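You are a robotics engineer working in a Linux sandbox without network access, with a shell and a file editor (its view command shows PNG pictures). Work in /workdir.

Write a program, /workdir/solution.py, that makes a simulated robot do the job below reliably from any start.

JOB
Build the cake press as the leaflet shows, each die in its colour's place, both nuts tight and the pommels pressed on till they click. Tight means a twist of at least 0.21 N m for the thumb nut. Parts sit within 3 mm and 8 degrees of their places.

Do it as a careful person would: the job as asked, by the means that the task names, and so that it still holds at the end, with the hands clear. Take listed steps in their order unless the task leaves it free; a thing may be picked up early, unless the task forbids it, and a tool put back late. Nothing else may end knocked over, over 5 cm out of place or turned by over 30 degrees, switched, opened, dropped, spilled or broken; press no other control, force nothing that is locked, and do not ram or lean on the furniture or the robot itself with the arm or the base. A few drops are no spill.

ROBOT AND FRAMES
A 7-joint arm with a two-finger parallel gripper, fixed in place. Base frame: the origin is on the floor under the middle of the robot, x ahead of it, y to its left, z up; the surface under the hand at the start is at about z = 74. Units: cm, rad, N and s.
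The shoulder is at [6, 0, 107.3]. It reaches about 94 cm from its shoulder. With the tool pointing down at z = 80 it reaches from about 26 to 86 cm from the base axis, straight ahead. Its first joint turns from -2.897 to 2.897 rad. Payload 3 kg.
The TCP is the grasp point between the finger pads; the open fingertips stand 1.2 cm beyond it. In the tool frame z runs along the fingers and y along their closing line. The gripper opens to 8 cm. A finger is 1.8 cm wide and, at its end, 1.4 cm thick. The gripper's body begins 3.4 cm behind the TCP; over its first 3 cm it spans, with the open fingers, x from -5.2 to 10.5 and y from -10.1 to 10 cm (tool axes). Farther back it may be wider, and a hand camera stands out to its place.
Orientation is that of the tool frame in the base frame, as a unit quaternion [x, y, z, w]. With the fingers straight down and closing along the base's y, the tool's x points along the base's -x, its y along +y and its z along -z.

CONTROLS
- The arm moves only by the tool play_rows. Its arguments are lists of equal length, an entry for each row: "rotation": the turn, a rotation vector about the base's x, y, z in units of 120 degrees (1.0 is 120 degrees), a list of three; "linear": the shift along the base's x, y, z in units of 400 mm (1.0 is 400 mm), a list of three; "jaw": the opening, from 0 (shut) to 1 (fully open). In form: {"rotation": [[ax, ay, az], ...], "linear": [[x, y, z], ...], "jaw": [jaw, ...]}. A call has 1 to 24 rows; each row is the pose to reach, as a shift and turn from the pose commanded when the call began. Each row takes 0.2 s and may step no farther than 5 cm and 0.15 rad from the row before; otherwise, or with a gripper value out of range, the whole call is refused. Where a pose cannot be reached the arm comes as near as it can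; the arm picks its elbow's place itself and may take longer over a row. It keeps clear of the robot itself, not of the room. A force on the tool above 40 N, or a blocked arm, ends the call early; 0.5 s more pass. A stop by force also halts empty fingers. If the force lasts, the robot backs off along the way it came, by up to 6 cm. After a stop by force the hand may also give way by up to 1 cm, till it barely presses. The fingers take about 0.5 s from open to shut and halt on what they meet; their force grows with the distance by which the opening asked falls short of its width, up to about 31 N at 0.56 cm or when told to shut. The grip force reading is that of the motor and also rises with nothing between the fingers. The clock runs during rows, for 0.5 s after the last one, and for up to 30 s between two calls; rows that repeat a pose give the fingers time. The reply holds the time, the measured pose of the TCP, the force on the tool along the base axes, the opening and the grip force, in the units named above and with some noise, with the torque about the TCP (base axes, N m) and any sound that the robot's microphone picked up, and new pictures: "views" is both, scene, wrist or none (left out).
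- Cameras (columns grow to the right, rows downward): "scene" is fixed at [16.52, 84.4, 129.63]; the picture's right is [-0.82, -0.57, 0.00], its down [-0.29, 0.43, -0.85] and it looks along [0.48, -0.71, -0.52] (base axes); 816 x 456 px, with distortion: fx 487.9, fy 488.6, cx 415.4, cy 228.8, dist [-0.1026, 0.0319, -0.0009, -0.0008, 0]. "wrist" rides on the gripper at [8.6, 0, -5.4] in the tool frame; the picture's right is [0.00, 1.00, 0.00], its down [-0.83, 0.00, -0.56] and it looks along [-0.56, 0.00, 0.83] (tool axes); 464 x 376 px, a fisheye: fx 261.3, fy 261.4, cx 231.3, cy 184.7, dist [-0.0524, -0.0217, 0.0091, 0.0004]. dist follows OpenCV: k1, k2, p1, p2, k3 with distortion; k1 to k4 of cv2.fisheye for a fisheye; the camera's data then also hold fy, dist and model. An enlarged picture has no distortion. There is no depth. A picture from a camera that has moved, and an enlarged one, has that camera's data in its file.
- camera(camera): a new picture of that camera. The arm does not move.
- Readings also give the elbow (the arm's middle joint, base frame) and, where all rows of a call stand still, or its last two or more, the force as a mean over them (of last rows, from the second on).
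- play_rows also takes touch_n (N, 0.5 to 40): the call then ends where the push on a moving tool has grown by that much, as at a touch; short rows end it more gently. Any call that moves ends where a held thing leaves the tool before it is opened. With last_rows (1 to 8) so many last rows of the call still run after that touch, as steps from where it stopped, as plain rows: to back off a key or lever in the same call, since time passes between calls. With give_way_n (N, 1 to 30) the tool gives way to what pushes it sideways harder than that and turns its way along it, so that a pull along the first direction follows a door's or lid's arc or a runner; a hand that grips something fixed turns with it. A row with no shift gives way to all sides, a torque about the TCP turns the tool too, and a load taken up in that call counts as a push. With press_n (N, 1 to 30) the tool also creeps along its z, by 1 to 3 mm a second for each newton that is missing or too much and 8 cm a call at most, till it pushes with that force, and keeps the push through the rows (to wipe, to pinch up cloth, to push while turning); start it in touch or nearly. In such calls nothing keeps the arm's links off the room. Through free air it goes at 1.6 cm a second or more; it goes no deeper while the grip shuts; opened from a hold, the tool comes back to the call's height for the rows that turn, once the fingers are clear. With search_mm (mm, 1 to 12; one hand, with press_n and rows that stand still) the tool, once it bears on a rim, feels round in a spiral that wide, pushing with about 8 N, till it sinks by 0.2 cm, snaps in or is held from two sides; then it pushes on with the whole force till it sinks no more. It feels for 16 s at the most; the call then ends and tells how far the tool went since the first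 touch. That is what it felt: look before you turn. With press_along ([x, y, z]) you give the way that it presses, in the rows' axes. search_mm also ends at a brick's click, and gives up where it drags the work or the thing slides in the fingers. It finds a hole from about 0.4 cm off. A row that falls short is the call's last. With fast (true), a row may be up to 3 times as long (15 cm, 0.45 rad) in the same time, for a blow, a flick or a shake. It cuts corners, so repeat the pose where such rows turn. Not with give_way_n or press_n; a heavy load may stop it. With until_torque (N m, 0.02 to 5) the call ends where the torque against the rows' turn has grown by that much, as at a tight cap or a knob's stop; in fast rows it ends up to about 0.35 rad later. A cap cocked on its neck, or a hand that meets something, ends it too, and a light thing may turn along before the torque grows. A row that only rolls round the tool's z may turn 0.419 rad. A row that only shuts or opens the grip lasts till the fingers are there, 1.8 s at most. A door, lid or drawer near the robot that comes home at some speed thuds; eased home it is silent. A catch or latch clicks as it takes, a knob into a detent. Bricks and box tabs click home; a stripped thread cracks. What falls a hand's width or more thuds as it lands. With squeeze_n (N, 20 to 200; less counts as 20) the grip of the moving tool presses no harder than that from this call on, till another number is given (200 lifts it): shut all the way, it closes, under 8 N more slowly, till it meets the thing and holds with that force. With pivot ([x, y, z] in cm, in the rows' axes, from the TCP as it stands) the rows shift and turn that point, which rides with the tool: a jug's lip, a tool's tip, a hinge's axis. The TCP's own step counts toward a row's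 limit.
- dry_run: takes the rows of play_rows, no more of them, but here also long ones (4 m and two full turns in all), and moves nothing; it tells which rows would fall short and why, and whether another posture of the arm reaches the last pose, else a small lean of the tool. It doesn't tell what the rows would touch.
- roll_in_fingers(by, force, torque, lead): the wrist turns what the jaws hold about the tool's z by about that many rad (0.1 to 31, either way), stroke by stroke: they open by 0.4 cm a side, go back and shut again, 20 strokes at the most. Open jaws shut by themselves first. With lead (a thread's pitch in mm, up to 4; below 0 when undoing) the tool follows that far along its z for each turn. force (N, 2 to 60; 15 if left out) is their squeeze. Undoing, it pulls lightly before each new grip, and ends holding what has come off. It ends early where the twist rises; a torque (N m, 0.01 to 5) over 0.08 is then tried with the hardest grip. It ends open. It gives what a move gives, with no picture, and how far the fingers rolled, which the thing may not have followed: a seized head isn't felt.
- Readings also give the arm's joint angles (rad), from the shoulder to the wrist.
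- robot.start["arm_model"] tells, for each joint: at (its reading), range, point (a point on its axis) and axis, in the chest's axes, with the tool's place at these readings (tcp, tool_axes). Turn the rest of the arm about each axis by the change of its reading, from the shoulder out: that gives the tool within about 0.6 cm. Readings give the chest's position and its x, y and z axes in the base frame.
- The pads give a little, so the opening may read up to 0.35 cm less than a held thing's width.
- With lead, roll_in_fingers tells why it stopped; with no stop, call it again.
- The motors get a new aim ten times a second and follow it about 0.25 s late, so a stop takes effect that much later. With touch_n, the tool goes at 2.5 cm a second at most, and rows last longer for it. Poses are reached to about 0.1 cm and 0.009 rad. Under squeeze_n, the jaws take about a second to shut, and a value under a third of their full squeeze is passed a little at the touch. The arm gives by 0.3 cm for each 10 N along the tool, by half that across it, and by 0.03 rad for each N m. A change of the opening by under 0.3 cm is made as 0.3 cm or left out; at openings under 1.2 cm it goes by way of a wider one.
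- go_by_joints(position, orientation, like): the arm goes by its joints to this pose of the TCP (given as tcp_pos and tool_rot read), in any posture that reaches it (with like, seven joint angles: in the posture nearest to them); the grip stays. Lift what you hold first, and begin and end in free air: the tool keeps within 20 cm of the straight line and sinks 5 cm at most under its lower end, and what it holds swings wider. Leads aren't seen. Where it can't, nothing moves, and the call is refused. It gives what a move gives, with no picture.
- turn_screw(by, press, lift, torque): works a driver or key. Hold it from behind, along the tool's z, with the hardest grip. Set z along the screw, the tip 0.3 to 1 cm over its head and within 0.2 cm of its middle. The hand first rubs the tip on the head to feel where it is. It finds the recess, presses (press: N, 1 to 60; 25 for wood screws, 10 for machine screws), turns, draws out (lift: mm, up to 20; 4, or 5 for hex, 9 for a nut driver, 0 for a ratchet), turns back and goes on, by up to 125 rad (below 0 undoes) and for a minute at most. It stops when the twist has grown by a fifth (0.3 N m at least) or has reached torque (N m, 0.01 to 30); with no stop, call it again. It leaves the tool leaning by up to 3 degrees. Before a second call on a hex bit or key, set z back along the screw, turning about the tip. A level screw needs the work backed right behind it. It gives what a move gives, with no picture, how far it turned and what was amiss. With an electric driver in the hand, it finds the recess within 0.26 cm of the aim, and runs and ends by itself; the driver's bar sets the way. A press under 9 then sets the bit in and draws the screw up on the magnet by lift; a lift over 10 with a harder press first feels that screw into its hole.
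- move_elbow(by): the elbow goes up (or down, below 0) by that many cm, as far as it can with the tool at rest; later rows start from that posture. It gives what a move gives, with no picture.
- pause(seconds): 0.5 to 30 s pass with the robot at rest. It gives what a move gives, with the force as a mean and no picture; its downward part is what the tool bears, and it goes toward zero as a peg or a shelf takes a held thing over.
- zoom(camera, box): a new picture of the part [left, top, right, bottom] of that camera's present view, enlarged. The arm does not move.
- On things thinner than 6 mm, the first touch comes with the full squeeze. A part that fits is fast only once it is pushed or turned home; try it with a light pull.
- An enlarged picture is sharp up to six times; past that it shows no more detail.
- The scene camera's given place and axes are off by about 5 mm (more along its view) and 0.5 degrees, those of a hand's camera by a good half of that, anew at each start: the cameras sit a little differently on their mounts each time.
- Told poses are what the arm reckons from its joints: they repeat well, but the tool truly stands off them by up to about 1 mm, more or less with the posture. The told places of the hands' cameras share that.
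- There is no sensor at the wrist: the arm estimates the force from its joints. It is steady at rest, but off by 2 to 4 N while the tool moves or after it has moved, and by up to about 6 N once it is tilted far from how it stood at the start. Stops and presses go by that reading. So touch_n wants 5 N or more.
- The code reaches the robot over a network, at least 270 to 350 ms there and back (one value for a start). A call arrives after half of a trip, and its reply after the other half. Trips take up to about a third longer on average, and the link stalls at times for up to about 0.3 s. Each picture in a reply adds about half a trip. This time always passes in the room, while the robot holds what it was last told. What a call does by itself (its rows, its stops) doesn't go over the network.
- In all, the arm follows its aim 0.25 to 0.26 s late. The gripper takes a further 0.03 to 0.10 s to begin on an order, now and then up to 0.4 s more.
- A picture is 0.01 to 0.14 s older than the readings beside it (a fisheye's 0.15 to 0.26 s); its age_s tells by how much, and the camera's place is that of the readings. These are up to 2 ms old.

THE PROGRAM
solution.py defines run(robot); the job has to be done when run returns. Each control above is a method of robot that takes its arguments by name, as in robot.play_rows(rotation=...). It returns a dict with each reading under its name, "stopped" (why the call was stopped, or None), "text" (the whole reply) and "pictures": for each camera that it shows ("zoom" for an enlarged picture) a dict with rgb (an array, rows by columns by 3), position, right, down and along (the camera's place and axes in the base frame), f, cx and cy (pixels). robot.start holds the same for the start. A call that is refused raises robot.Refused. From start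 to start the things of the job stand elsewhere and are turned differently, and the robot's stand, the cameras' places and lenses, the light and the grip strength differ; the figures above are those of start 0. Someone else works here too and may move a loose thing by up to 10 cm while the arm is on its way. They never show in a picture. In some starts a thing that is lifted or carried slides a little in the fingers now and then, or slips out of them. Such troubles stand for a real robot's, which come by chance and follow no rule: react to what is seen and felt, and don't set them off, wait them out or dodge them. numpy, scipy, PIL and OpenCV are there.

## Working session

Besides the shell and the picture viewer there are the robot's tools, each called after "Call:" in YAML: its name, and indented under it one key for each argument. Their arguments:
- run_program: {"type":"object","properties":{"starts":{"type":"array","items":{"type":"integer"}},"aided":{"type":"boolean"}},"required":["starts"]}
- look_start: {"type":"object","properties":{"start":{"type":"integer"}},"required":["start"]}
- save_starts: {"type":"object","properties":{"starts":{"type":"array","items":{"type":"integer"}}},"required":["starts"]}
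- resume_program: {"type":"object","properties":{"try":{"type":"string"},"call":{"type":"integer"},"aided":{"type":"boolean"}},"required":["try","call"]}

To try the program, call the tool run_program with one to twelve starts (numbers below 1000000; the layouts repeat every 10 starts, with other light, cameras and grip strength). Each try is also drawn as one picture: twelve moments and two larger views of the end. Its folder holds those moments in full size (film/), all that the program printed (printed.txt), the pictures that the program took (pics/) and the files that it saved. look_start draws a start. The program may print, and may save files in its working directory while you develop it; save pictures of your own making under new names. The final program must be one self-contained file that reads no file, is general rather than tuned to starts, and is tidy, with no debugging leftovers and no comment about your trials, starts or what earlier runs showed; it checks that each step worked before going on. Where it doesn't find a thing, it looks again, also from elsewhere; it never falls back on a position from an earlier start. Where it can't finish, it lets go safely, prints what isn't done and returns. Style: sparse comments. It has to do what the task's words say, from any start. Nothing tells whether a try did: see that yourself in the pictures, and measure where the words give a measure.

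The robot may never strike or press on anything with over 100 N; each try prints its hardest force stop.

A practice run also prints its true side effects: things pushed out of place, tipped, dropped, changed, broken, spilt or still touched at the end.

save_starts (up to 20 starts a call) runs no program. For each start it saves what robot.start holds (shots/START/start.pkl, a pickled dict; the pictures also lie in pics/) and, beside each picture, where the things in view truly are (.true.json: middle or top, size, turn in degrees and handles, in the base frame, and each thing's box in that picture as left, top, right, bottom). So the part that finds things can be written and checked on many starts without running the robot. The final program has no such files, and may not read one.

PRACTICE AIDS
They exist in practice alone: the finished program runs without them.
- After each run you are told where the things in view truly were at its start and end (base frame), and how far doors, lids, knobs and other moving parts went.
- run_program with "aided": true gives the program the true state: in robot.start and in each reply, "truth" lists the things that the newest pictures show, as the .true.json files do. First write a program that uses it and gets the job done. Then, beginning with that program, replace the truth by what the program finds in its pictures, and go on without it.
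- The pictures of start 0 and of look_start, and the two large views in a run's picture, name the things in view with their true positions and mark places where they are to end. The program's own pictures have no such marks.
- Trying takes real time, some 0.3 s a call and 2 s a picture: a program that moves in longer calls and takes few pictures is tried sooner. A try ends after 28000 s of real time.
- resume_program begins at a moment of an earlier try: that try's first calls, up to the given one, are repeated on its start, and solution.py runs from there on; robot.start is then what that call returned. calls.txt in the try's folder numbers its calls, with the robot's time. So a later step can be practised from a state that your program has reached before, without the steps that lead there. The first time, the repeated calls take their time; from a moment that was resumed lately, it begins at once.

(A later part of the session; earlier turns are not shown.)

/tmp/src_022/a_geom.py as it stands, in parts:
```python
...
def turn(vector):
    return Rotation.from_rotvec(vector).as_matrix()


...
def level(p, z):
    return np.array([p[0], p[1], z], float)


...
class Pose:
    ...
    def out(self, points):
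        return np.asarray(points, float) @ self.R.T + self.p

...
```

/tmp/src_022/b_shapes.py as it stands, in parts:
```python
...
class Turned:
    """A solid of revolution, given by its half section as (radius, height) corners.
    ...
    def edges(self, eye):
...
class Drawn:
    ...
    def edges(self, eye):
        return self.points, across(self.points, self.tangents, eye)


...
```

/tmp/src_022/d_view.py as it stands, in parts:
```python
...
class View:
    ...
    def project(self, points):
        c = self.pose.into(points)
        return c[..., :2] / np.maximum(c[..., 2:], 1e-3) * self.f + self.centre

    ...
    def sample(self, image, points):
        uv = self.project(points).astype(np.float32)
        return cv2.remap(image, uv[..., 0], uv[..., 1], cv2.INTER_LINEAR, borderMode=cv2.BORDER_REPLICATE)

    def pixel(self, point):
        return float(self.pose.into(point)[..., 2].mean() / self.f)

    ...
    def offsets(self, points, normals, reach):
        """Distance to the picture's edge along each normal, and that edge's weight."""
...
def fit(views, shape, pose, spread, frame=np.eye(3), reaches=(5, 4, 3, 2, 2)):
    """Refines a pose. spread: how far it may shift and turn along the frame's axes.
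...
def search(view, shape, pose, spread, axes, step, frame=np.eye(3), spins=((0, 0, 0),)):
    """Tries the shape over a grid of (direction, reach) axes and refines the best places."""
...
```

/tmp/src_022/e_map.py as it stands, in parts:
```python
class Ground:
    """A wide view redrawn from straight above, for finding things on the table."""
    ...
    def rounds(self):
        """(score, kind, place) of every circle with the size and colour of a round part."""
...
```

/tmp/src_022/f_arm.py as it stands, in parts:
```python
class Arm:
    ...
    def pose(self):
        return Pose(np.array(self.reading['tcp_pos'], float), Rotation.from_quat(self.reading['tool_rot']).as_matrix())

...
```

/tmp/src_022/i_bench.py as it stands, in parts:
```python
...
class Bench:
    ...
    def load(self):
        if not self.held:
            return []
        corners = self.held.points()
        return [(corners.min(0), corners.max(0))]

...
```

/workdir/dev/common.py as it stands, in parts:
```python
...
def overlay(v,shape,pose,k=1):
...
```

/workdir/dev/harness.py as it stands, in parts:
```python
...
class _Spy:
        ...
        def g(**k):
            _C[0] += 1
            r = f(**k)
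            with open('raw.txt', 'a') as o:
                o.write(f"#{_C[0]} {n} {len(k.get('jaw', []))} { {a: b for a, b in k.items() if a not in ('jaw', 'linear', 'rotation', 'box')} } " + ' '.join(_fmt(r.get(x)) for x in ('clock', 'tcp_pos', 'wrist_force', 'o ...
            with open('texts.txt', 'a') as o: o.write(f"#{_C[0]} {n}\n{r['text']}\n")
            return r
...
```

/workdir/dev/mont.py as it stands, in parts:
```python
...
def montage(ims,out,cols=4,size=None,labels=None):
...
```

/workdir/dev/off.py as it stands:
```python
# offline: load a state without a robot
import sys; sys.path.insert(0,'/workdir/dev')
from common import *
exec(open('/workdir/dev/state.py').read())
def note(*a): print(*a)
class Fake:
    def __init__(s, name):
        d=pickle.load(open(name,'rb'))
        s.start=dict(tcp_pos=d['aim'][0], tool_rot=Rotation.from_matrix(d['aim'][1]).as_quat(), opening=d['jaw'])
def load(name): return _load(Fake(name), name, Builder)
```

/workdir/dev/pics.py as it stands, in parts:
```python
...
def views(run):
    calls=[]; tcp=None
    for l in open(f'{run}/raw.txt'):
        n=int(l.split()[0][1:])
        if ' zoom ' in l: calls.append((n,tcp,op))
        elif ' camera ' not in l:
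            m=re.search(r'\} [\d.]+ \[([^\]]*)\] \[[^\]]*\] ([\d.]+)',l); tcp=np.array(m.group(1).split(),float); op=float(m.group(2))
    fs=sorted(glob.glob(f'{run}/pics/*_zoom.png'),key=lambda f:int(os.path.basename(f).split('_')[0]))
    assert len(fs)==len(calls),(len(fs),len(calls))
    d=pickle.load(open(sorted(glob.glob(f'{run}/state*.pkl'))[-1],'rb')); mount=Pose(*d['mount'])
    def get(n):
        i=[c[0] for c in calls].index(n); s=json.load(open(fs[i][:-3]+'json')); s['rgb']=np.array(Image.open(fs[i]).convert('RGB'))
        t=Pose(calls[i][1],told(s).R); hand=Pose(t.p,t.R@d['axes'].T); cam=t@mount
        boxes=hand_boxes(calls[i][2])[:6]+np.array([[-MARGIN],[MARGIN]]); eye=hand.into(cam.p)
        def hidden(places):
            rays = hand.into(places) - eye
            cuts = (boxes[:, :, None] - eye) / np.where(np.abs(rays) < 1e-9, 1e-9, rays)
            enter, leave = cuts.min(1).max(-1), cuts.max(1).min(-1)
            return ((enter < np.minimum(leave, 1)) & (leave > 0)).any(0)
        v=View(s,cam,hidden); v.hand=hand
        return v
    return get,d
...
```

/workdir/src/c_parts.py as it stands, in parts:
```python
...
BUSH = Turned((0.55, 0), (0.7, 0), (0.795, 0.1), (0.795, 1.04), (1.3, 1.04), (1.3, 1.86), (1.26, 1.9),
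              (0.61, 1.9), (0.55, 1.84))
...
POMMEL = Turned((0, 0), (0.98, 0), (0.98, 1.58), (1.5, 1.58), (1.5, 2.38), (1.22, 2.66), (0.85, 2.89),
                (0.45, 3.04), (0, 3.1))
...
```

```bash
cd /workdir; sed -n '/WIDE 8/,/WIDE 13/p' runs/023_start1/log.txt | grep -v inspect | cut -c1-200; sed -n '255,258p;269,274p;284,288p' runs/023_start1/raw.txt | cut -c1-250; python - <<'E'
import pickle,numpy as np
d=pickle.load(open('shots/1/start.pkl','rb')); print(d['arm_model']); print(d['joint angles'])
E
cat > /tmp/v.py <<'E'
exec(open('/workdir/dev/pics.py').read())
run='/workdir/runs/023_start1'
get,d=views(run)
ns=[int(l.split()[0][1:]) for l in open(run+'/log.txt') if ' ZOOM ' in l]
montage([np.clip(get(n).rgb*1.2,0,255).astype(np.uint8) for n in ns],'/tmp/m0.png',4,size=440,labels=ns)
E
python /tmp/v.py
```

```text
#249 WIDE 8 thumb nut [64.904 32.726 73.954]
#249 checkpoint state09.pkl
#250 ZOOM 8
#256 sight thumb nut 0.993 [-0.042 0.071 -0.075] 0 [180 7.796 -34.121]
#258 TROUBLE 9 the hand met something on its way
#268 sight red die 0.864 [-0.024 -0.101 -0.002] -0 [180 12.883 -43.116]
#271 grip 0 19.8
#274 TROUBLE 10 the grasp missed the red die
#283 sight green die 0.868 [0.038 0.023 0.035] 0 [180 25.911 -36.791]
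#286 grip 0 20.8
#288 TROUBLE 11 the grasp missed the green die
#296 sight tube 0.692 [0.063 -0.073 -0.079] -0 [180 13.954 -40.144]
#299 grip 0 19.6
#301 TROUBLE 12 the grasp missed the tube
#309 sight yellow die 0.901 [-0.06 0.072 0.02] -0 [15 0 -0]
#312 grip 4.22 27.4
#314 hold yellow die 0.951 [0.026 0.019 2.079] [0.042 0.019 0.026] [0.031 0.283 0] 4.22
#317 DROP 13 yellow die 0.369 [76.88 34.36 85.11] [0.567 1.091 -0.218 0.937 0.216 1.131 -0.335] [0.049 0.002]
#318 heard thud
#321 WIDE 13 yellow die [76.955 34.199 73.958]
#255 play_rows 18 {'touch_n': 8} 489.9 [78.79 16.6 77.65] [0.8 1.5 1.2] 4.69 0.1 [-0.066 0.977 0.209 1.557 -1.304 0.045 -2.08] None
#256 zoom 0 {'camera': 'wrist'} None
#257 play_rows 1 {} 491.6 [78.76 16.75 77.58] [1.8 1.9 0.8] 4.69 0 [-0.061 0.979 0.206 1.555 -1.306 0.045 -2.073] None
#258 play_rows 5 {'touch_n': 8} 493.2 [79.6 16.98 77.1] [-0.6 0.6 -0.3] 4.69 0 [-0.063 1.014 0.216 1.511 -1.292 0.052 -2.098] stopped in row 4: the arm was blocked; the commanded pose is now the measured one
#269 play_rows 12 {} 515.4 [34.47 8.36 95.82] [1.6 0.8 -0.9] 5.92 0.1 [1.054 -1.141 -1.018 3.033 -1.119 1.045 -0.066] None
#270 play_rows 20 {'touch_n': 8} 516.5 [34.47 8.36 95.82] [1.5 0.7 -0.9] 5.92 0 [1.054 -1.141 -1.018 3.033 -1.119 1.045 -0.066] None
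#271 play_rows 4 {} 518.6 [34.49 8.41 95.82] [1.1 0.8 -0.1] 0 19.8 [1.056 -1.14 -1.018 3.032 -1.119 1.044 -0.065] None
#272 play_rows 4 {} 520.6 [34.49 8.41 95.82] [1.1 0.6 0] 5.88 0.1 [1.056 -1.14 -1.018 3.032 -1.119 1.044 -0.065] None
#273 play_rows 24 {'touch_n': 8} 521.9 [34.49 8.41 95.82] [1.1 0.8 0.1] 5.88 0 [1.056 -1.14 -1.018 3.032 -1.119 1.044 -0.065] None
#274 play_rows 22 {'touch_n': 8} 523.3 [34.49 8.41 95.82] [1.2 0.6 0] 5.88 0.1 [1.056 -1.14 -1.018 3.032 -1.119 1.044 -0.065] None
#284 play_rows 6 {} 545.6 [45.18 27.24 86.26] [-1.4 0.7 -1.2] 5.88 0.1 [2.857 -0.459 -2.18 2.737 0.469 -0.571 -2.745] None
#285 play_rows 9 {'touch_n': 8} 546.9 [45.39 27.27 85.98] [1.5 -0.2 -0.2] 5.88 0 [2.859 -0.476 -2.173 2.721 0.51 -0.569 -2.815] None
#286 play_rows 4 {} 548.9 [45.4 27.27 85.98] [1.5 -0.2 0] 0 20.8 [2.859 -0.476 -2.173 2.721 0.51 -0.569 -2.815] None
#287 play_rows 4 {} 551 [45.4 27.27 85.98] [1.6 -0.3 -0.1] 5.95 0.2 [2.859 -0.476 -2.173 2.721 0.51 -0.569 -2.815] None
#288 play_rows 20 {'touch_n': 8} 552.3 [45.5 27.26 85.9] [-0.8 0.7 -0.1] 5.95 0.1 [2.866 -0.473 -2.185 2.719 0.503 -0.564 -2.838] None
{'at': [0.7203, -0.33283, 0.00611, 2.40786, 0.00279, 1.06727, 0.72484], 'range': [[-2.86234, 2.86234], [-1.72788, 1.72788], [-2.86234, 2.86234], [0.10472, 3.03687], [-2.86234, 2.86234], [-0.57596, 3.12414], [-3.64774, 2.07694]], 'point': [[6.0, 0.0, 0.0], [6.0, 0.0, 0.0], [-1.76, -6.81, 29.87], [4.07, -1.63, 32.56], [32.2, 23.33, 21.24], [32.2, 23.33, 21.24], [38.78, 29.16, 10.53]], 'axis': [[0.0, 0.0, 1.0], [-0.6596, 0.7516, 0.0], [-0.2456, -0.2155, 0.9451], [-0.664, 0.7477, -0.002], [0.6553, 0.5807, -0.4831], [-0.663, 0.7486, 0.0004], [-0.0007, -0.0002, -1.0]], 'slides': [False, False, False, False, False, False, False], 'tcp': [38.77, 29.16, 0.53], 'tool_axes': [[-1.0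, 0.0, 0.0007], [0.0, 1.0, -0.0002], [-0.0007, -0.0002, -1.0]]}
[0.721, -0.333, 0.007, 2.409, 0.003, 1.068, 0.724]Traceback (most recent call last):
  File "/tmp/v.py", line 3, in <module>
    get,d=views(run)
          ~~~~~^^^^^
  File "<string>", line 13, in views
AttributeError: 'NoneType' object has no attribute 'group'
```

View /tmp/m0.png

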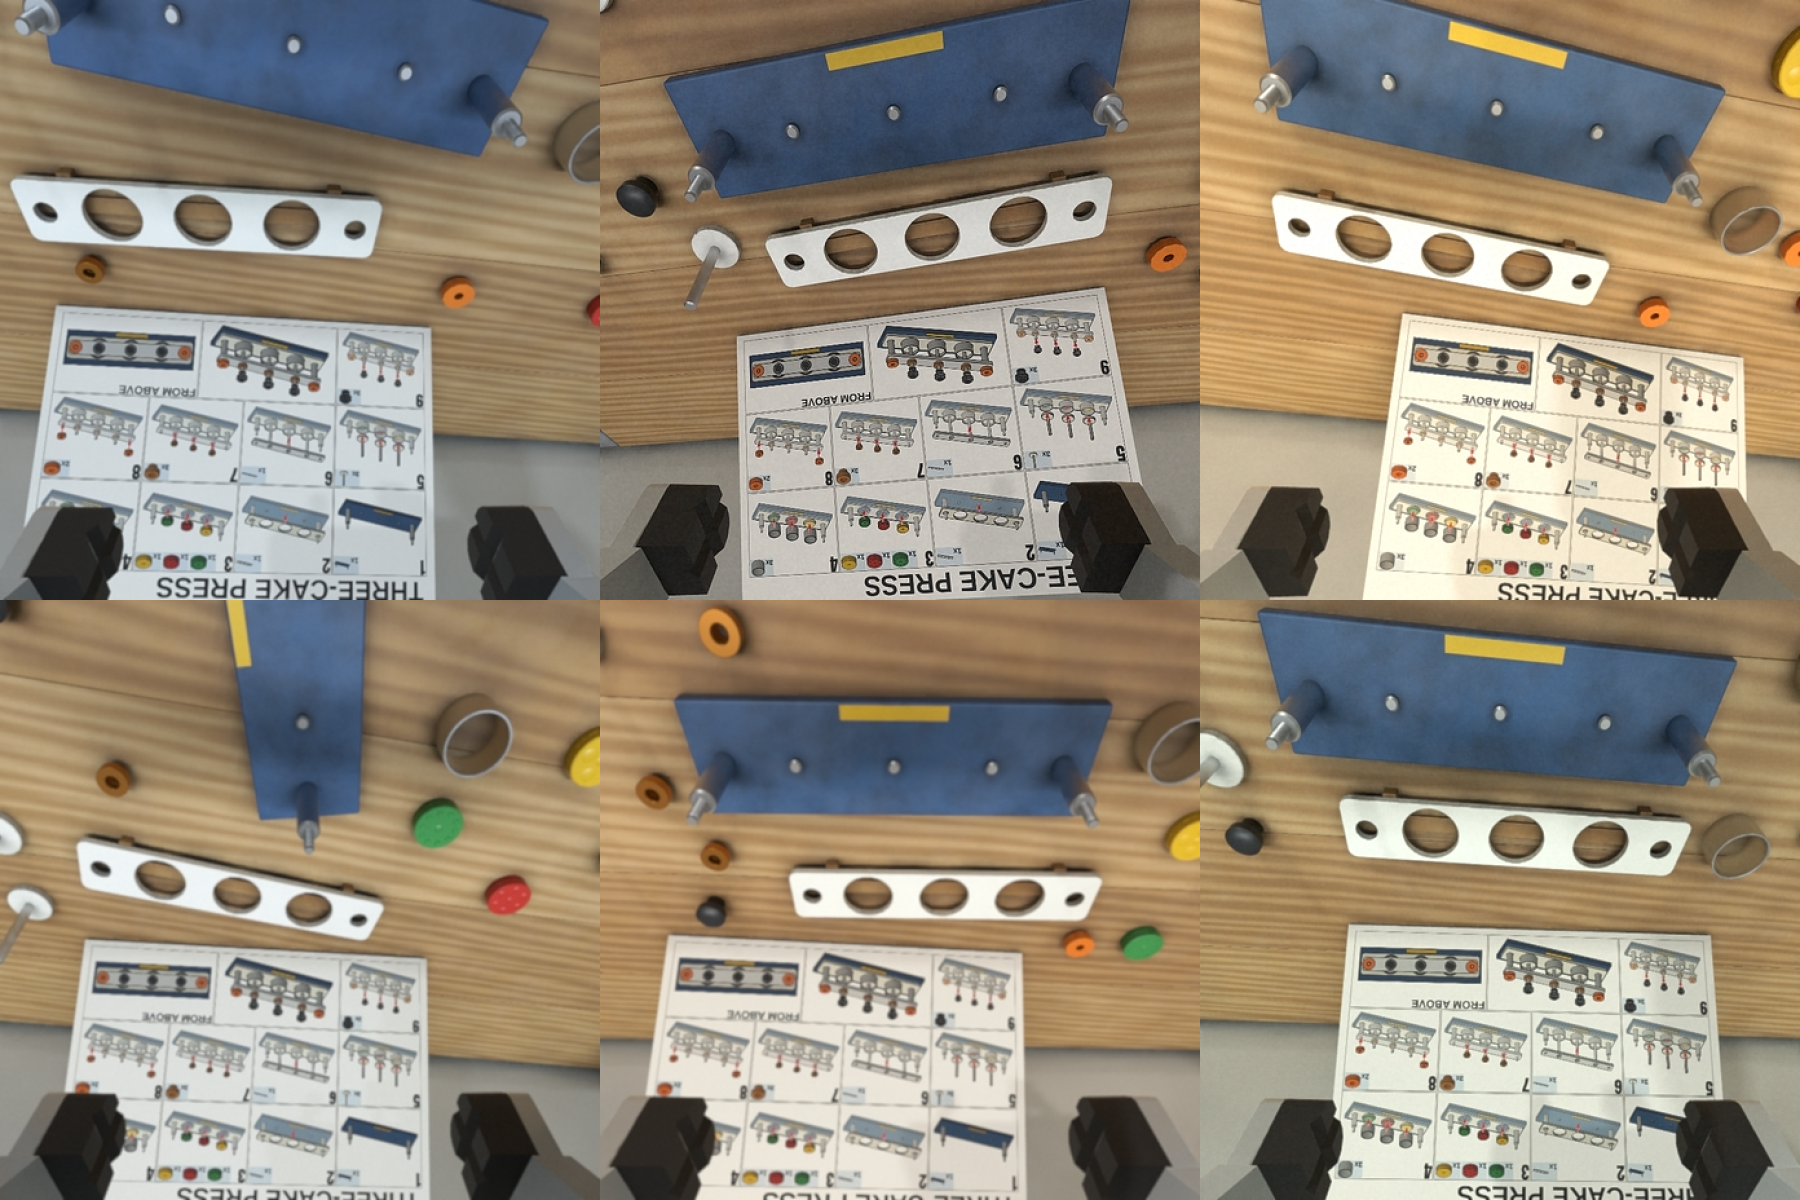

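```bash
cd /workdir; sed -i "s/elif ' camera ' not in l:/elif ' camera ' not in l and ' dry_run ' not in l:/" dev/pics.py; python /tmp/v.py
```

```text
(no output)
```

View /tmp/m0.png

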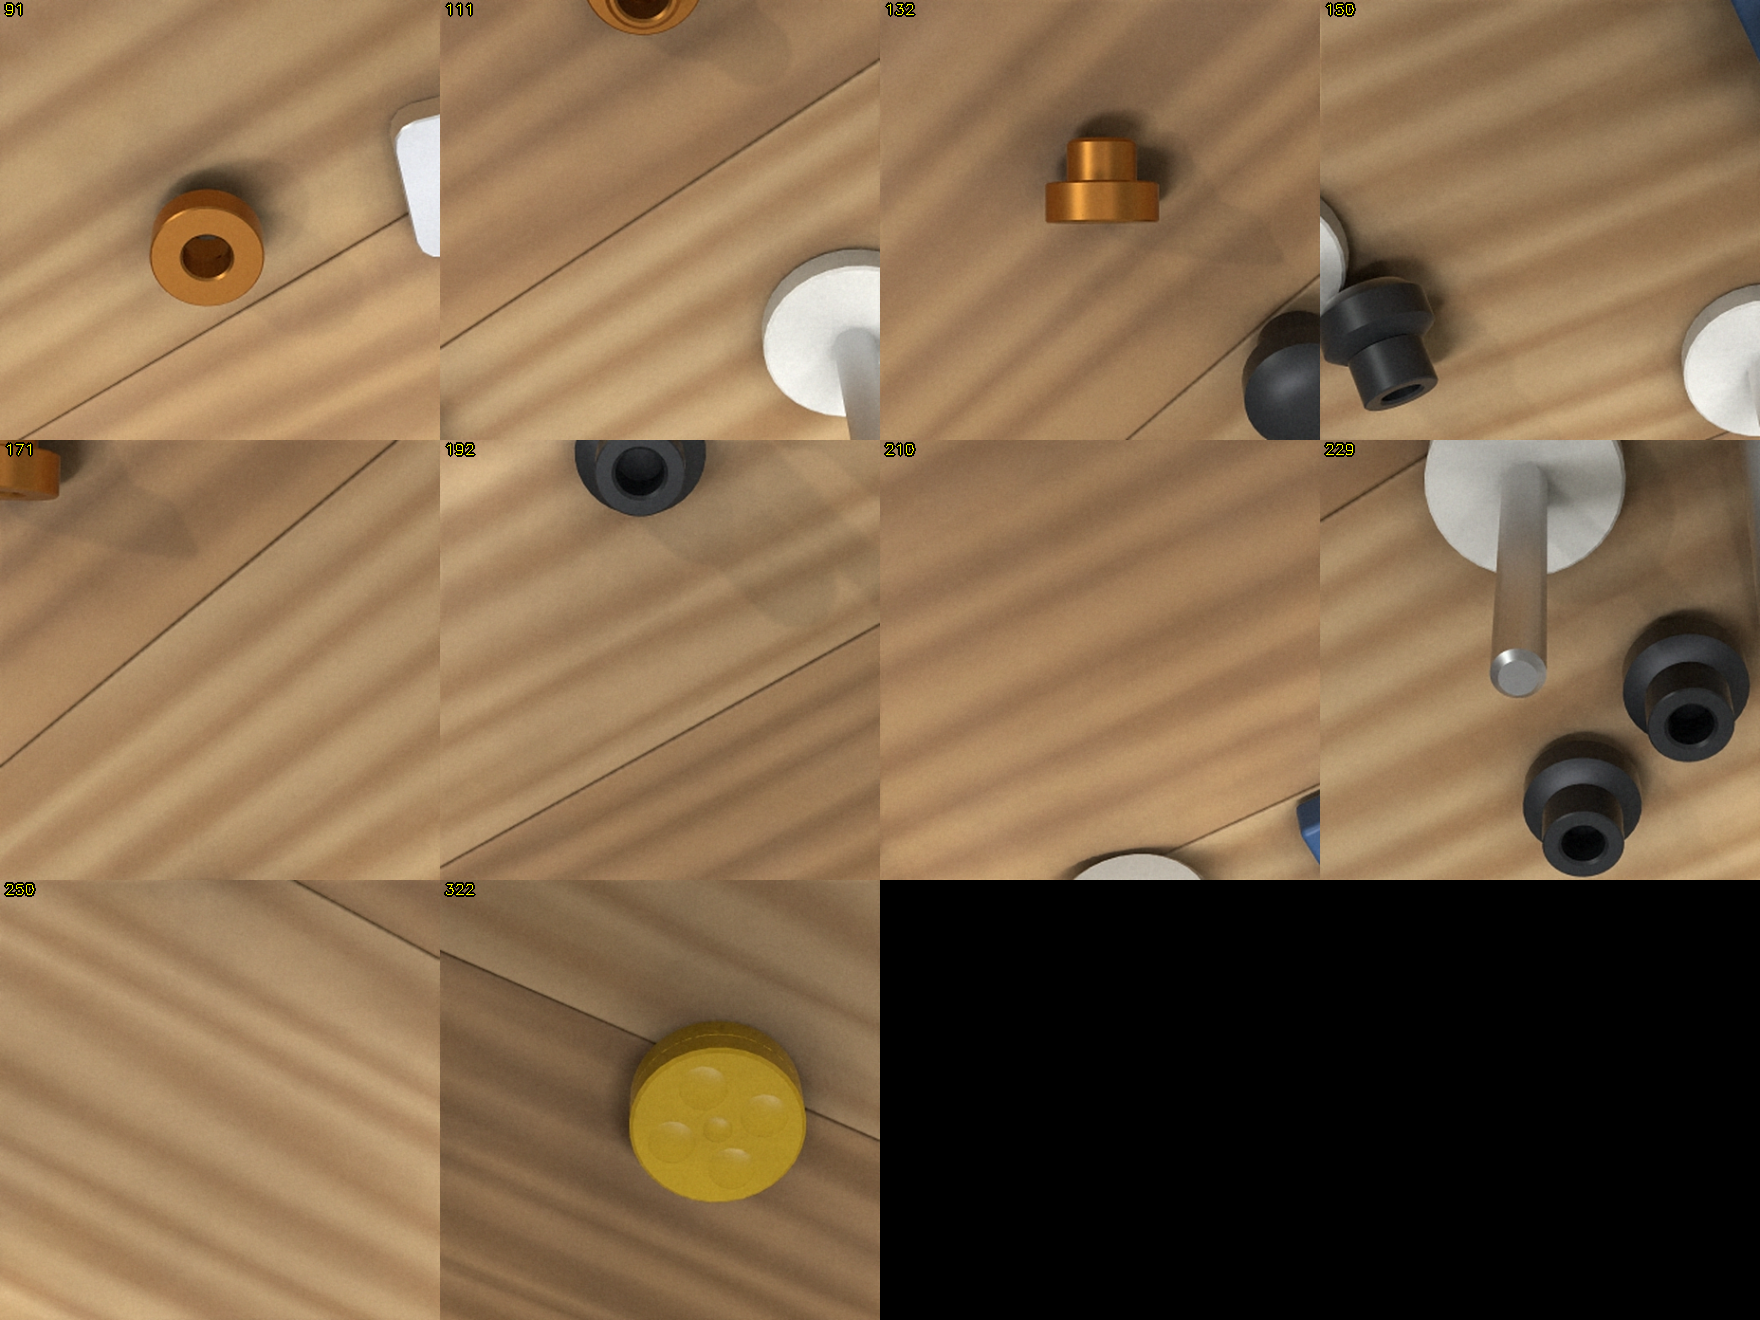

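```bash
cd /workdir; cat > /tmp/v.py <<'E'
exec(open('/workdir/dev/pics.py').read())
run='/workdir/runs/023_start1'
get,d=views(run)
ims=[]
for n in (110,209,228,249):
    v=get(n); g=Ground(v,d['table'])
    rgb=np.clip(v.sample(v.rgb,g.points)*1.2,0,255).astype(np.uint8)
    gy,gx=np.gradient(cv2.GaussianBlur(g.tint,(0,0),.7),axis=(0,1)); e=np.sqrt((gx**2+gy**2)@[2,2,.3])
    ims+= [rgb, np.dstack([(g.inside&~g.wood)*255,np.clip(e*1500,0,255)*g.inside,0*e]).astype(np.uint8)]
    print(n,[(round(s,2),k.name,np.round(p[:2],1)) for s,k,p in g.rounds()])
montage(ims,'/tmp/m0.png',4,size=450)
E
python /tmp/v.py
```

```text
110 [(0.76, 'pommel', array([ 67.1, -30.2])), (0.75, 'pommel', array([ 73.4, -40.2])), (0.73, 'pommel', array([ 60.2, -48.8])), (0.7, 'plunger', array([ 52.9, -26.2])), (0.7, 'plunger', array([ 73.5, -26.5])), (0.66, 'bush', array([ 53.9, -35.2])), (0.65, 'plunger', array([ 64.8, -36.8])), (0.62, 'bush', array([ 54.1, -49.2])), (0.5, 'thumb nut', array([ 53.8, -35.1])), (0.46, 'thumb nut', array([ 54.3, -49.1]))]
209 [(0.79, 'bush', array([ 40.2, -23.6])), (0.68, 'plunger', array([ 64.7, -36.8])), (0.68, 'plunger', array([ 73.4, -26.5])), (0.6, 'bush', array([ 53.6, -34.8])), (0.53, 'plunger', array([ 60. , -28.8])), (0.52, 'thumb nut', array([ 53.6, -34.8])), (0.52, 'bush', array([ 52.6, -46.7])), (0.51, 'thumb nut', array([ 40.3, -23.2])), (0.42, 'bush', array([ 65.3, -33.1]))]
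228 [(0.74, 'pommel', array([ 66.6, -54.5])), (0.73, 'bush', array([ 54.2, -35.1])), (0.69, 'plunger', array([ 73.5, -26.6])), (0.68, 'plunger', array([ 60.6, -34.3])), (0.65, 'pommel', array([ 66.3, -33.4])), (0.61, 'pommel', array([ 67.9, -37.1])), (0.58, 'bush', array([ 67.1, -33.7])), (0.54, 'bush', array([ 68.7, -37.5])), (0.48, 'thumb nut', array([ 53.9, -35. ])), (0.42, 'bush', array([ 53.3, -47.5]))]
249 [(0.82, 'green die', array([47.4, 29.2])), (0.77, 'thumb nut', array([58., 29.])), (0.77, 'thumb nut', array([80.1, 16.9])), (0.77, 'yellow die', array([76.8, 34.2])), (0.7, 'tube', array([56.1, 17.6])), (0.68, 'tube', array([82.7, 24.1])), (0.63, 'tube', array([71.5, 20.5])), (0.58, 'bush', array([58.2, 29.1])), (0.51, 'bush', array([79.8, 17. ])), (0.46, 'pommel', array([56. , 17.9])), (0.45, 'pommel', array([67.3, 55.4]))]
```

View /tmp/m0.png

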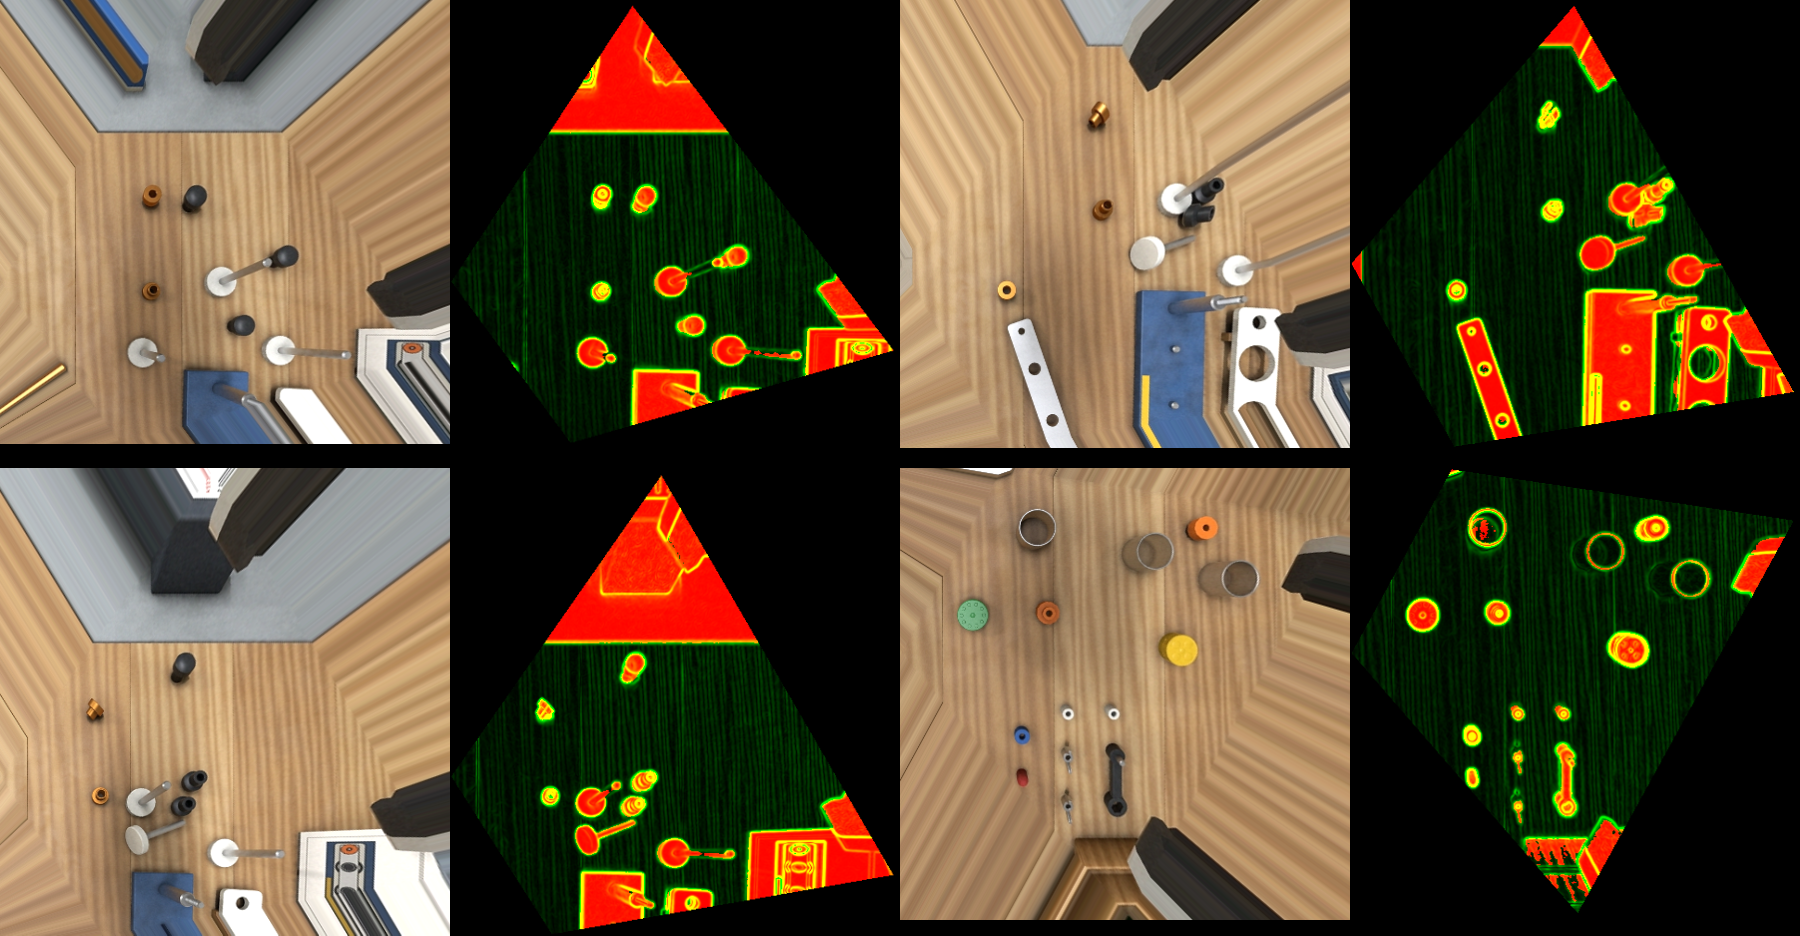

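```bash
cd /workdir; cat > /tmp/v.py <<'E'
exec(open('/workdir/dev/pics.py').read())
from scipy.optimize import minimize
run='/workdir/runs/023_start1'
get,d=views(run); T=d['table']
def shape(x):
    n,c,b,H,m1,m2,bore=x
    return Turned((0,1.2),(bore,1.2),(bore,0),(.98,0),(.98,n),(1.5,c),(1.5,b),(1.15,m1),(0.6,m2),(0,H))
def rest(s,p,tilt,az):
    R=turn(az*Z)@turn(tilt*Y); lift=(s.section[:,0]*np.sin(tilt)-s.section[:,1]*np.cos(tilt)).max()
    return Pose(level(np.array(p)-R[:2,2]*1.45,T+lift),R)
x0=np.array([1.3,1.75,2.35,2.95,2.65,2.88,.55]); s=shape(x0)
cases=[]
for n,p,tilts in ((150,None,(65,72,80,90)),(229,(66.9,-33.7),(180,)),(229,(68.6,-37.6),(180,)),(192,(68.6,-37.6),(180,))):
    v=get(n)
    if p is None:
        r=v.pose.R@np.r_[(np.array([65,360])-v.centre)/v.f,1]; p=(v.pose.p+r*(T+1.4-v.pose.p[2])/r[2])[:2]
    best=max(((*search(v,s,rest(s,p,np.radians(t),a),[1,1,.15,.1,.1,.3],[(X,.8),(Y,.8)],.1),t) for t in tilts for a in (np.radians(np.arange(0,360,15)) if t<180 else [0])),key=lambda r:r[1])
    print(n,best[1],best[2],np.degrees(best[0].tilt),best[0].p[2]-T); cases.append([v,best[0]])
g2,d2=views('/workdir/runs/022_start1')
for n in (480,508):
    v=g2(n); cases.append([v,search(v,s,Pose(v.hand.out([0.03,0,2.28])),[.3,.3,.1,.02,.02,0],[(X,.3),(Y,.3)],.05)[0]])
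def cost(x):
    s=shape(x); c=0
    for case in cases:
        v,p=case; p,sup=fit([v],s,p,[1,1,.1,.05,.05,.1],reaches=(3,2))
        P,N=v.edges(s,p); o,w=v.offsets(P,N,4); c-=np.mean(np.minimum(2.5*w,1)*np.exp(-(o/.04)**2))
    return c
r=minimize(cost,x0,method='Powell',options=dict(maxfev=250,direc=np.eye(7)*.05,xtol=.01)); print(r.x,r.fun,cost(x0))
s=shape(r.x); ims=[]
for v,p in cases:
    p,sup=fit([v],s,p,[1,1,.1,.05,.05,.1]); print(sup,fit([v],POMMEL,p,[1,1,.1,.05,.05,.1])[1],np.degrees(p.tilt),p.p[2]-T)
    c=v.project(p.out([0,0,1.5])); im=overlay(v,s,p,2); h=int(2*2.4/v.pixel(p.p)); im=cv2.getRectSubPix(im,(2*h,2*h),tuple(2*c)); ims.append(cv2.resize(im,(500,500)))
montage(ims,'/tmp/m0.png',3)
E
time python /tmp/v.py
```

```text
150 0.5612797141075134 90 91.73902921735554 1.431015806867137
229 0.6031163334846497 180 176.67505068749873 2.8273855577328675
229 0.6565207839012146 180 178.98763897506277 3.0292651299338615
192 0.7579618096351624 180 177.22405332192952 3.018256005126929
[1.22639321 1.59553452 2.39208932 2.95       2.69099418 2.90679973
 0.5468892 ] -4.814895294835084 -4.439728407360521
0.46651268005371094 0.5148849487304688 92.79331106941281 1.412397267086547
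0.7728810906410217 0.7619186043739319 178.70802808759805 2.815881306511457
0.8504315614700317 0.8163436055183411 178.7814197217129 2.9231682108447927
0.7677419185638428 0.8350515365600586 178.384407135195 3.0060698389876137
0.9254307746887207 0.9205618500709534 0.190614580019246 1.5314576209987933
0.9026100039482117 0.8995885252952576 0.12263726741079359 1.5442045176609298
real	0m20.352s
user	0m19.741s
sys	0m0.736s
```

View /tmp/m0.png

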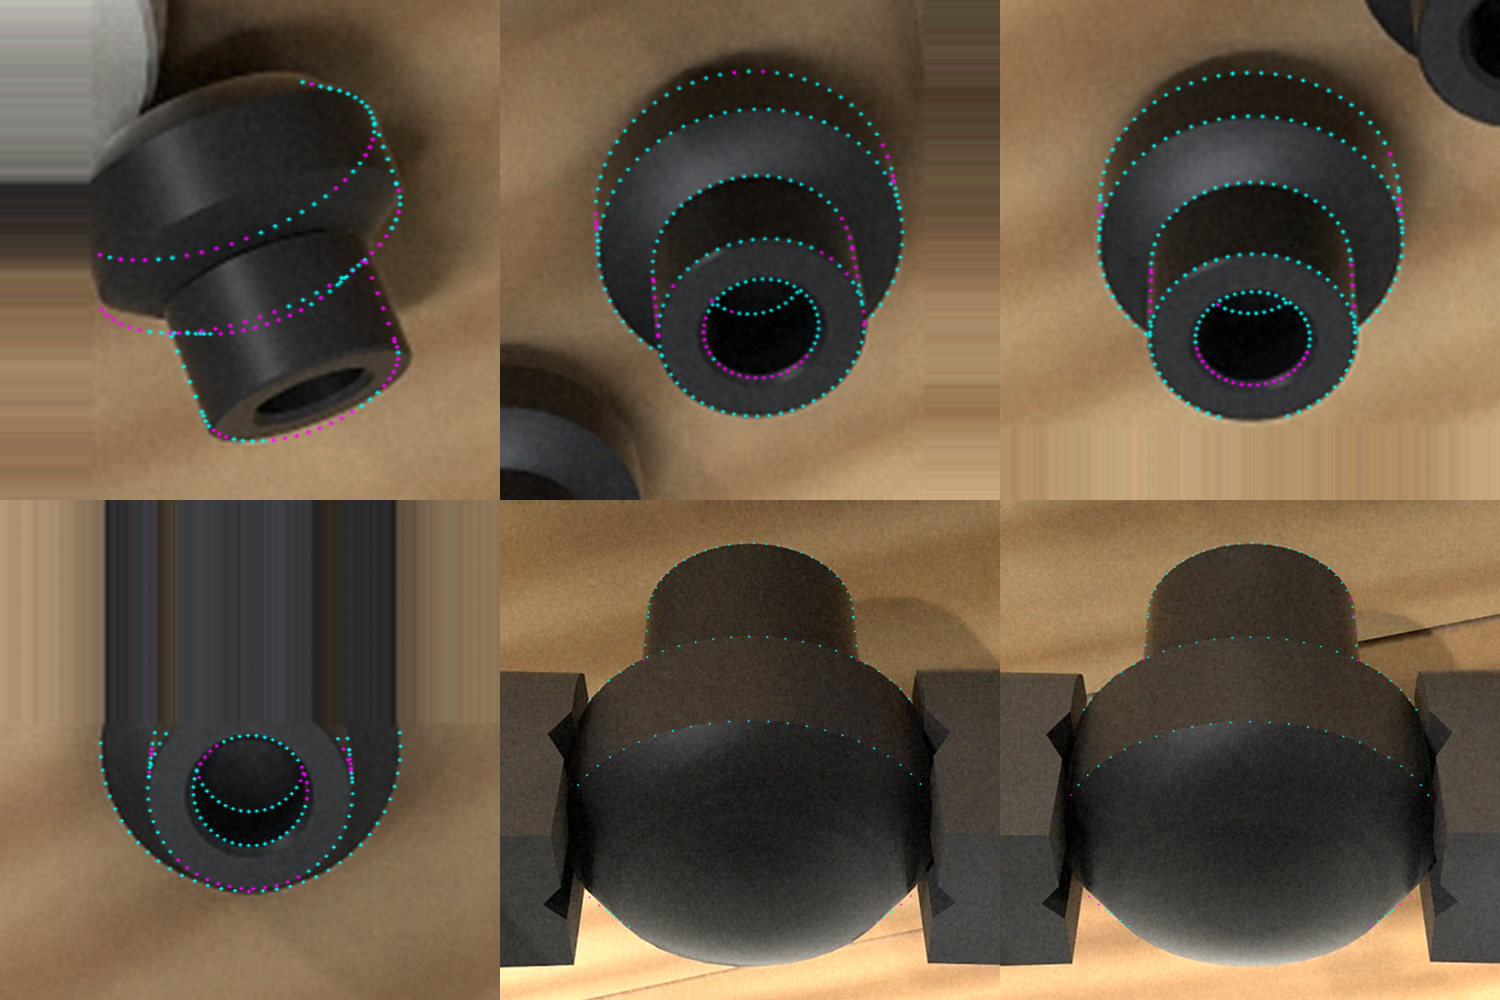

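```bash
cd /workdir; cat > /tmp/v.py <<'E'
exec(open('/workdir/dev/pics.py').read())
run='/workdir/runs/023_start1'
get,d=views(run); T=d['table']
s=Turned((0,1.2),(.55,1.2),(.55,0),(.98,0),(.98,1.24),(1.5,1.59),(1.5,2.39),(1.15,2.68),(0.6,2.9),(0,2.97))
def rest(s,p,tilt,az):
    R=turn(az*Z)@turn(tilt*Y); lift=(s.section[:,0]*np.sin(tilt)-s.section[:,1]*np.cos(tilt)).max()
    return Pose(level(np.array(p)-R[:2,2]*s.height/2,T+lift),R)
for n,s,uv,tilts in ((150,s,(65,360),(72,90,105,120,135,150)),(132,BUSH,(235,195),(0,50,64,77,90,110,180))):
    v=get(n); r=v.pose.R@np.r_[(np.array(uv)-v.centre)/v.f,1]; p=(v.pose.p+r*(T+1.4-v.pose.p[2])/r[2])[:2]
    for t in tilts:
        best=max((search(v,s,rest(s,p,np.radians(t),a),[1,1,.15,.1,.1,.3],[(X,.8),(Y,.8)],.1) for a in np.radians(np.arange(0,360,20))),key=lambda r:r[1])
        print(n,t,round(best[1],2),np.degrees(best[0].tilt).round(1),np.round(best[0].out([0,0,1.45]),2))
E
time python /tmp/v.py; grep -E 'inspect|sight|hold' runs/023_start1/log.txt | sed -n '20,70p' | cut -c1-150 | grep -E '^#(1[5-9]|2[0-3])'
```

```text
150 72 0.54 68.7 [ 67.65 -35.01  75.45]
150 90 0.54 91.4 [ 67.51 -35.41  75.46]
150 105 0.63 104.0 [ 67.63 -34.94  75.76]
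150 120 0.55 115.9 [ 67.64 -34.89  75.87]
150 135 0.79 134.7 [ 67.67 -34.92  75.74]
150 150 0.6 144.4 [ 67.65 -34.97  75.66]
132 0 0.38 1.8 [ 53.28 -48.08  75.42]
132 50 0.72 62.1 [ 53.57 -48.75  75.25]
132 64 0.75 62.2 [ 53.54 -48.72  75.35]
132 77 0.45 74.8 [ 53.21 -47.74  75.39]
132 90 0.48 88.8 [ 53.43 -48.2   75.27]
132 110 0.5 113.3 [ 52.82 -47.82  75.36]
132 180 0.41 176.0 [ 53.52 -48.23  74.43]
#156 sight pommel 0.934 [0.033 0.015 -0.015] -0 [180 -23.389 -26.037]
#161 hold pommel 0.985 [-1.039 0.032 1.414] [-0.007 0.032 -0.007] [0.127 0.284 0] 2.92
#174 inspect [66.653 -54.573 73.99] [[pommel 0.956]]
#178 sight pommel 0.923 [0.015 0.059 -0.034] -0 [180 -10.255 -17.171]
#183 hold pommel 0.978 [-0.697 0.011 1.672] [-0.038 0.011 -0.056] [-0.121 0.492 -0] 2.92
#197 sight plunger 0.91 [-0.099 0.015 -0.004] -0 [15 0 -0]
#202 hold plunger 0.943 [-0.571 0.023 7.996] [-0.059 0.023 -0.031] [0.041 0.081 0] 0.99
#215 sight plunger 0.88 [-0.07 0.031 -0.006] -0 [15 0 -0]
#220 hold plunger 0.907 [-0.005 0.038 7.964] [-0.026 0.038 -0.023] [-0.175 -0.062 -0] 0.99
#235 sight thumb nut 0.993 [-0.049 0.051 -0.035] -0 [180 10.929 -19.668]
real	0m20.421s
user	0m18.642s
sys	0m1.752s
```

```bash
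cd /workdir; grep -A16 -E '^#(269|125) ' runs/023_start1/texts.txt | cut -c1-330 | grep -v -E 'chest|elbow|torque|grasp_f|opening|wrist_f'; cat runs/02[23]*/texts.txt | grep -v '^#' | cut -d: -f1 | sed 's/[0-9]\+/N/g' | sort | uniq -c | sort -rn | cut -c1-150; grep -h 'fell short\|as near' runs/022*/texts.txt | cut -c1-200 | head
```

```text
#125 play_rows
clock: 220.1
tcp_pos: [54.14, -49.24, 91.34]
tool_rot: [0.89, -0.375, -0.238, -0.101]
joint angles: [-0.901, 1.213, 0.34, 0.522, -0.283, 1.957, -3.072]
out of reach, approached as far as the arm can: row 12 (row 12: the arm is stretched; short by 0.0 cm and 0.122 rad)
joints allow a turn about the tool's z of: [5.236, -0.524]
#126 play_rows
clock: 223.8
tcp_pos: [54.1, -49.25, 84.35]
--
#269 play_rows
clock: 515.4
tcp_pos: [34.47, 8.36, 95.82]
tool_rot: [-0.512, 0.853, -0.024, 0.097]
joint angles: [1.054, -1.141, -1.018, 3.033, -1.119, 1.045, -0.066]
out of reach, approached as far as the arm can: row 1 (row 1: the arm would meet the robot's body; short by 0.4 cm and 0.052 rad)
joints allow a turn about the tool's z of: [2.094, 0.0]
stops so far: 1
#270 play_rows
clock: 516.5
   1817 wrist_force
   1817 tool_rot
   1817 tcp_pos
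   1817 opening
   1817 joint angles
   1817 grasp_force
   1817 ft_torque
   1817 elbow
   1817 clock
   1817 chest position
   1817 chest axes
   1751 joints allow a turn about the tool's z of
    795 N.N times; it has an f, cx and cy of its own
    273 mean force
    139 stopped in row N
     63 stops so far
     55 out of reach, approached as far as the arm can
     32 strokes
     32 fingers rolled
     13 heard
      8 stopped
      3 would fall short
      3 the forearm leant on something, up to N N
      3 every row is in reach
      2 the tool went since the first touch
      2 taken
```

```bash
cd /workdir; grep -c 'out of reach' runs/02*/texts.txt; awk '/^#/{c=$1} /forearm leant|stops so far: 1$/{if($0~/forearm/)print FILENAME,c,$0}' runs/02*/texts.txt; grep -A14 -E '^#258 ' runs/023_start1/texts.txt | grep -E 'elbow|joint|tcp|tool_rot'; grep -h ' sight ' runs/022*/log.txt | awk '{print $(NF-1),$NF}' | sort | uniq -c | sort -rn
```

```text
runs/020_start0/texts.txt:1
runs/021_start0/texts.txt:1
runs/022_start1/texts.txt:8
runs/022_start2/texts.txt:3
runs/022_start3/texts.txt:11
runs/022_start5/texts.txt:8
runs/023_start1/texts.txt:25
runs/023_start1/texts.txt #258 the forearm leant on something, up to 25 N
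runs/023_start1/texts.txt #259 the forearm leant on something, up to 10 N
runs/023_start1/texts.txt #260 the forearm leant on something, up to 9 N
tcp_pos: [79.6, 16.98, 77.1]
tool_rot: [0.946, 0.107, 0.304, -0.034]
joint angles: [-0.063, 1.014, 0.216, 1.511, -1.292, 0.052, -2.098]
elbow: [37.1, -0.21, 117.19]
joints allow a turn about the tool's z of: [6.283, -1.571]
     89 0 -0]
      1 3.435 -7.225]
      1 2.97 -7.428]
      1 2.397 -7.633]
      1 12.275 -18.257]
      1 -3.09 -14.678]
      1 -10.777 -35.396]
```

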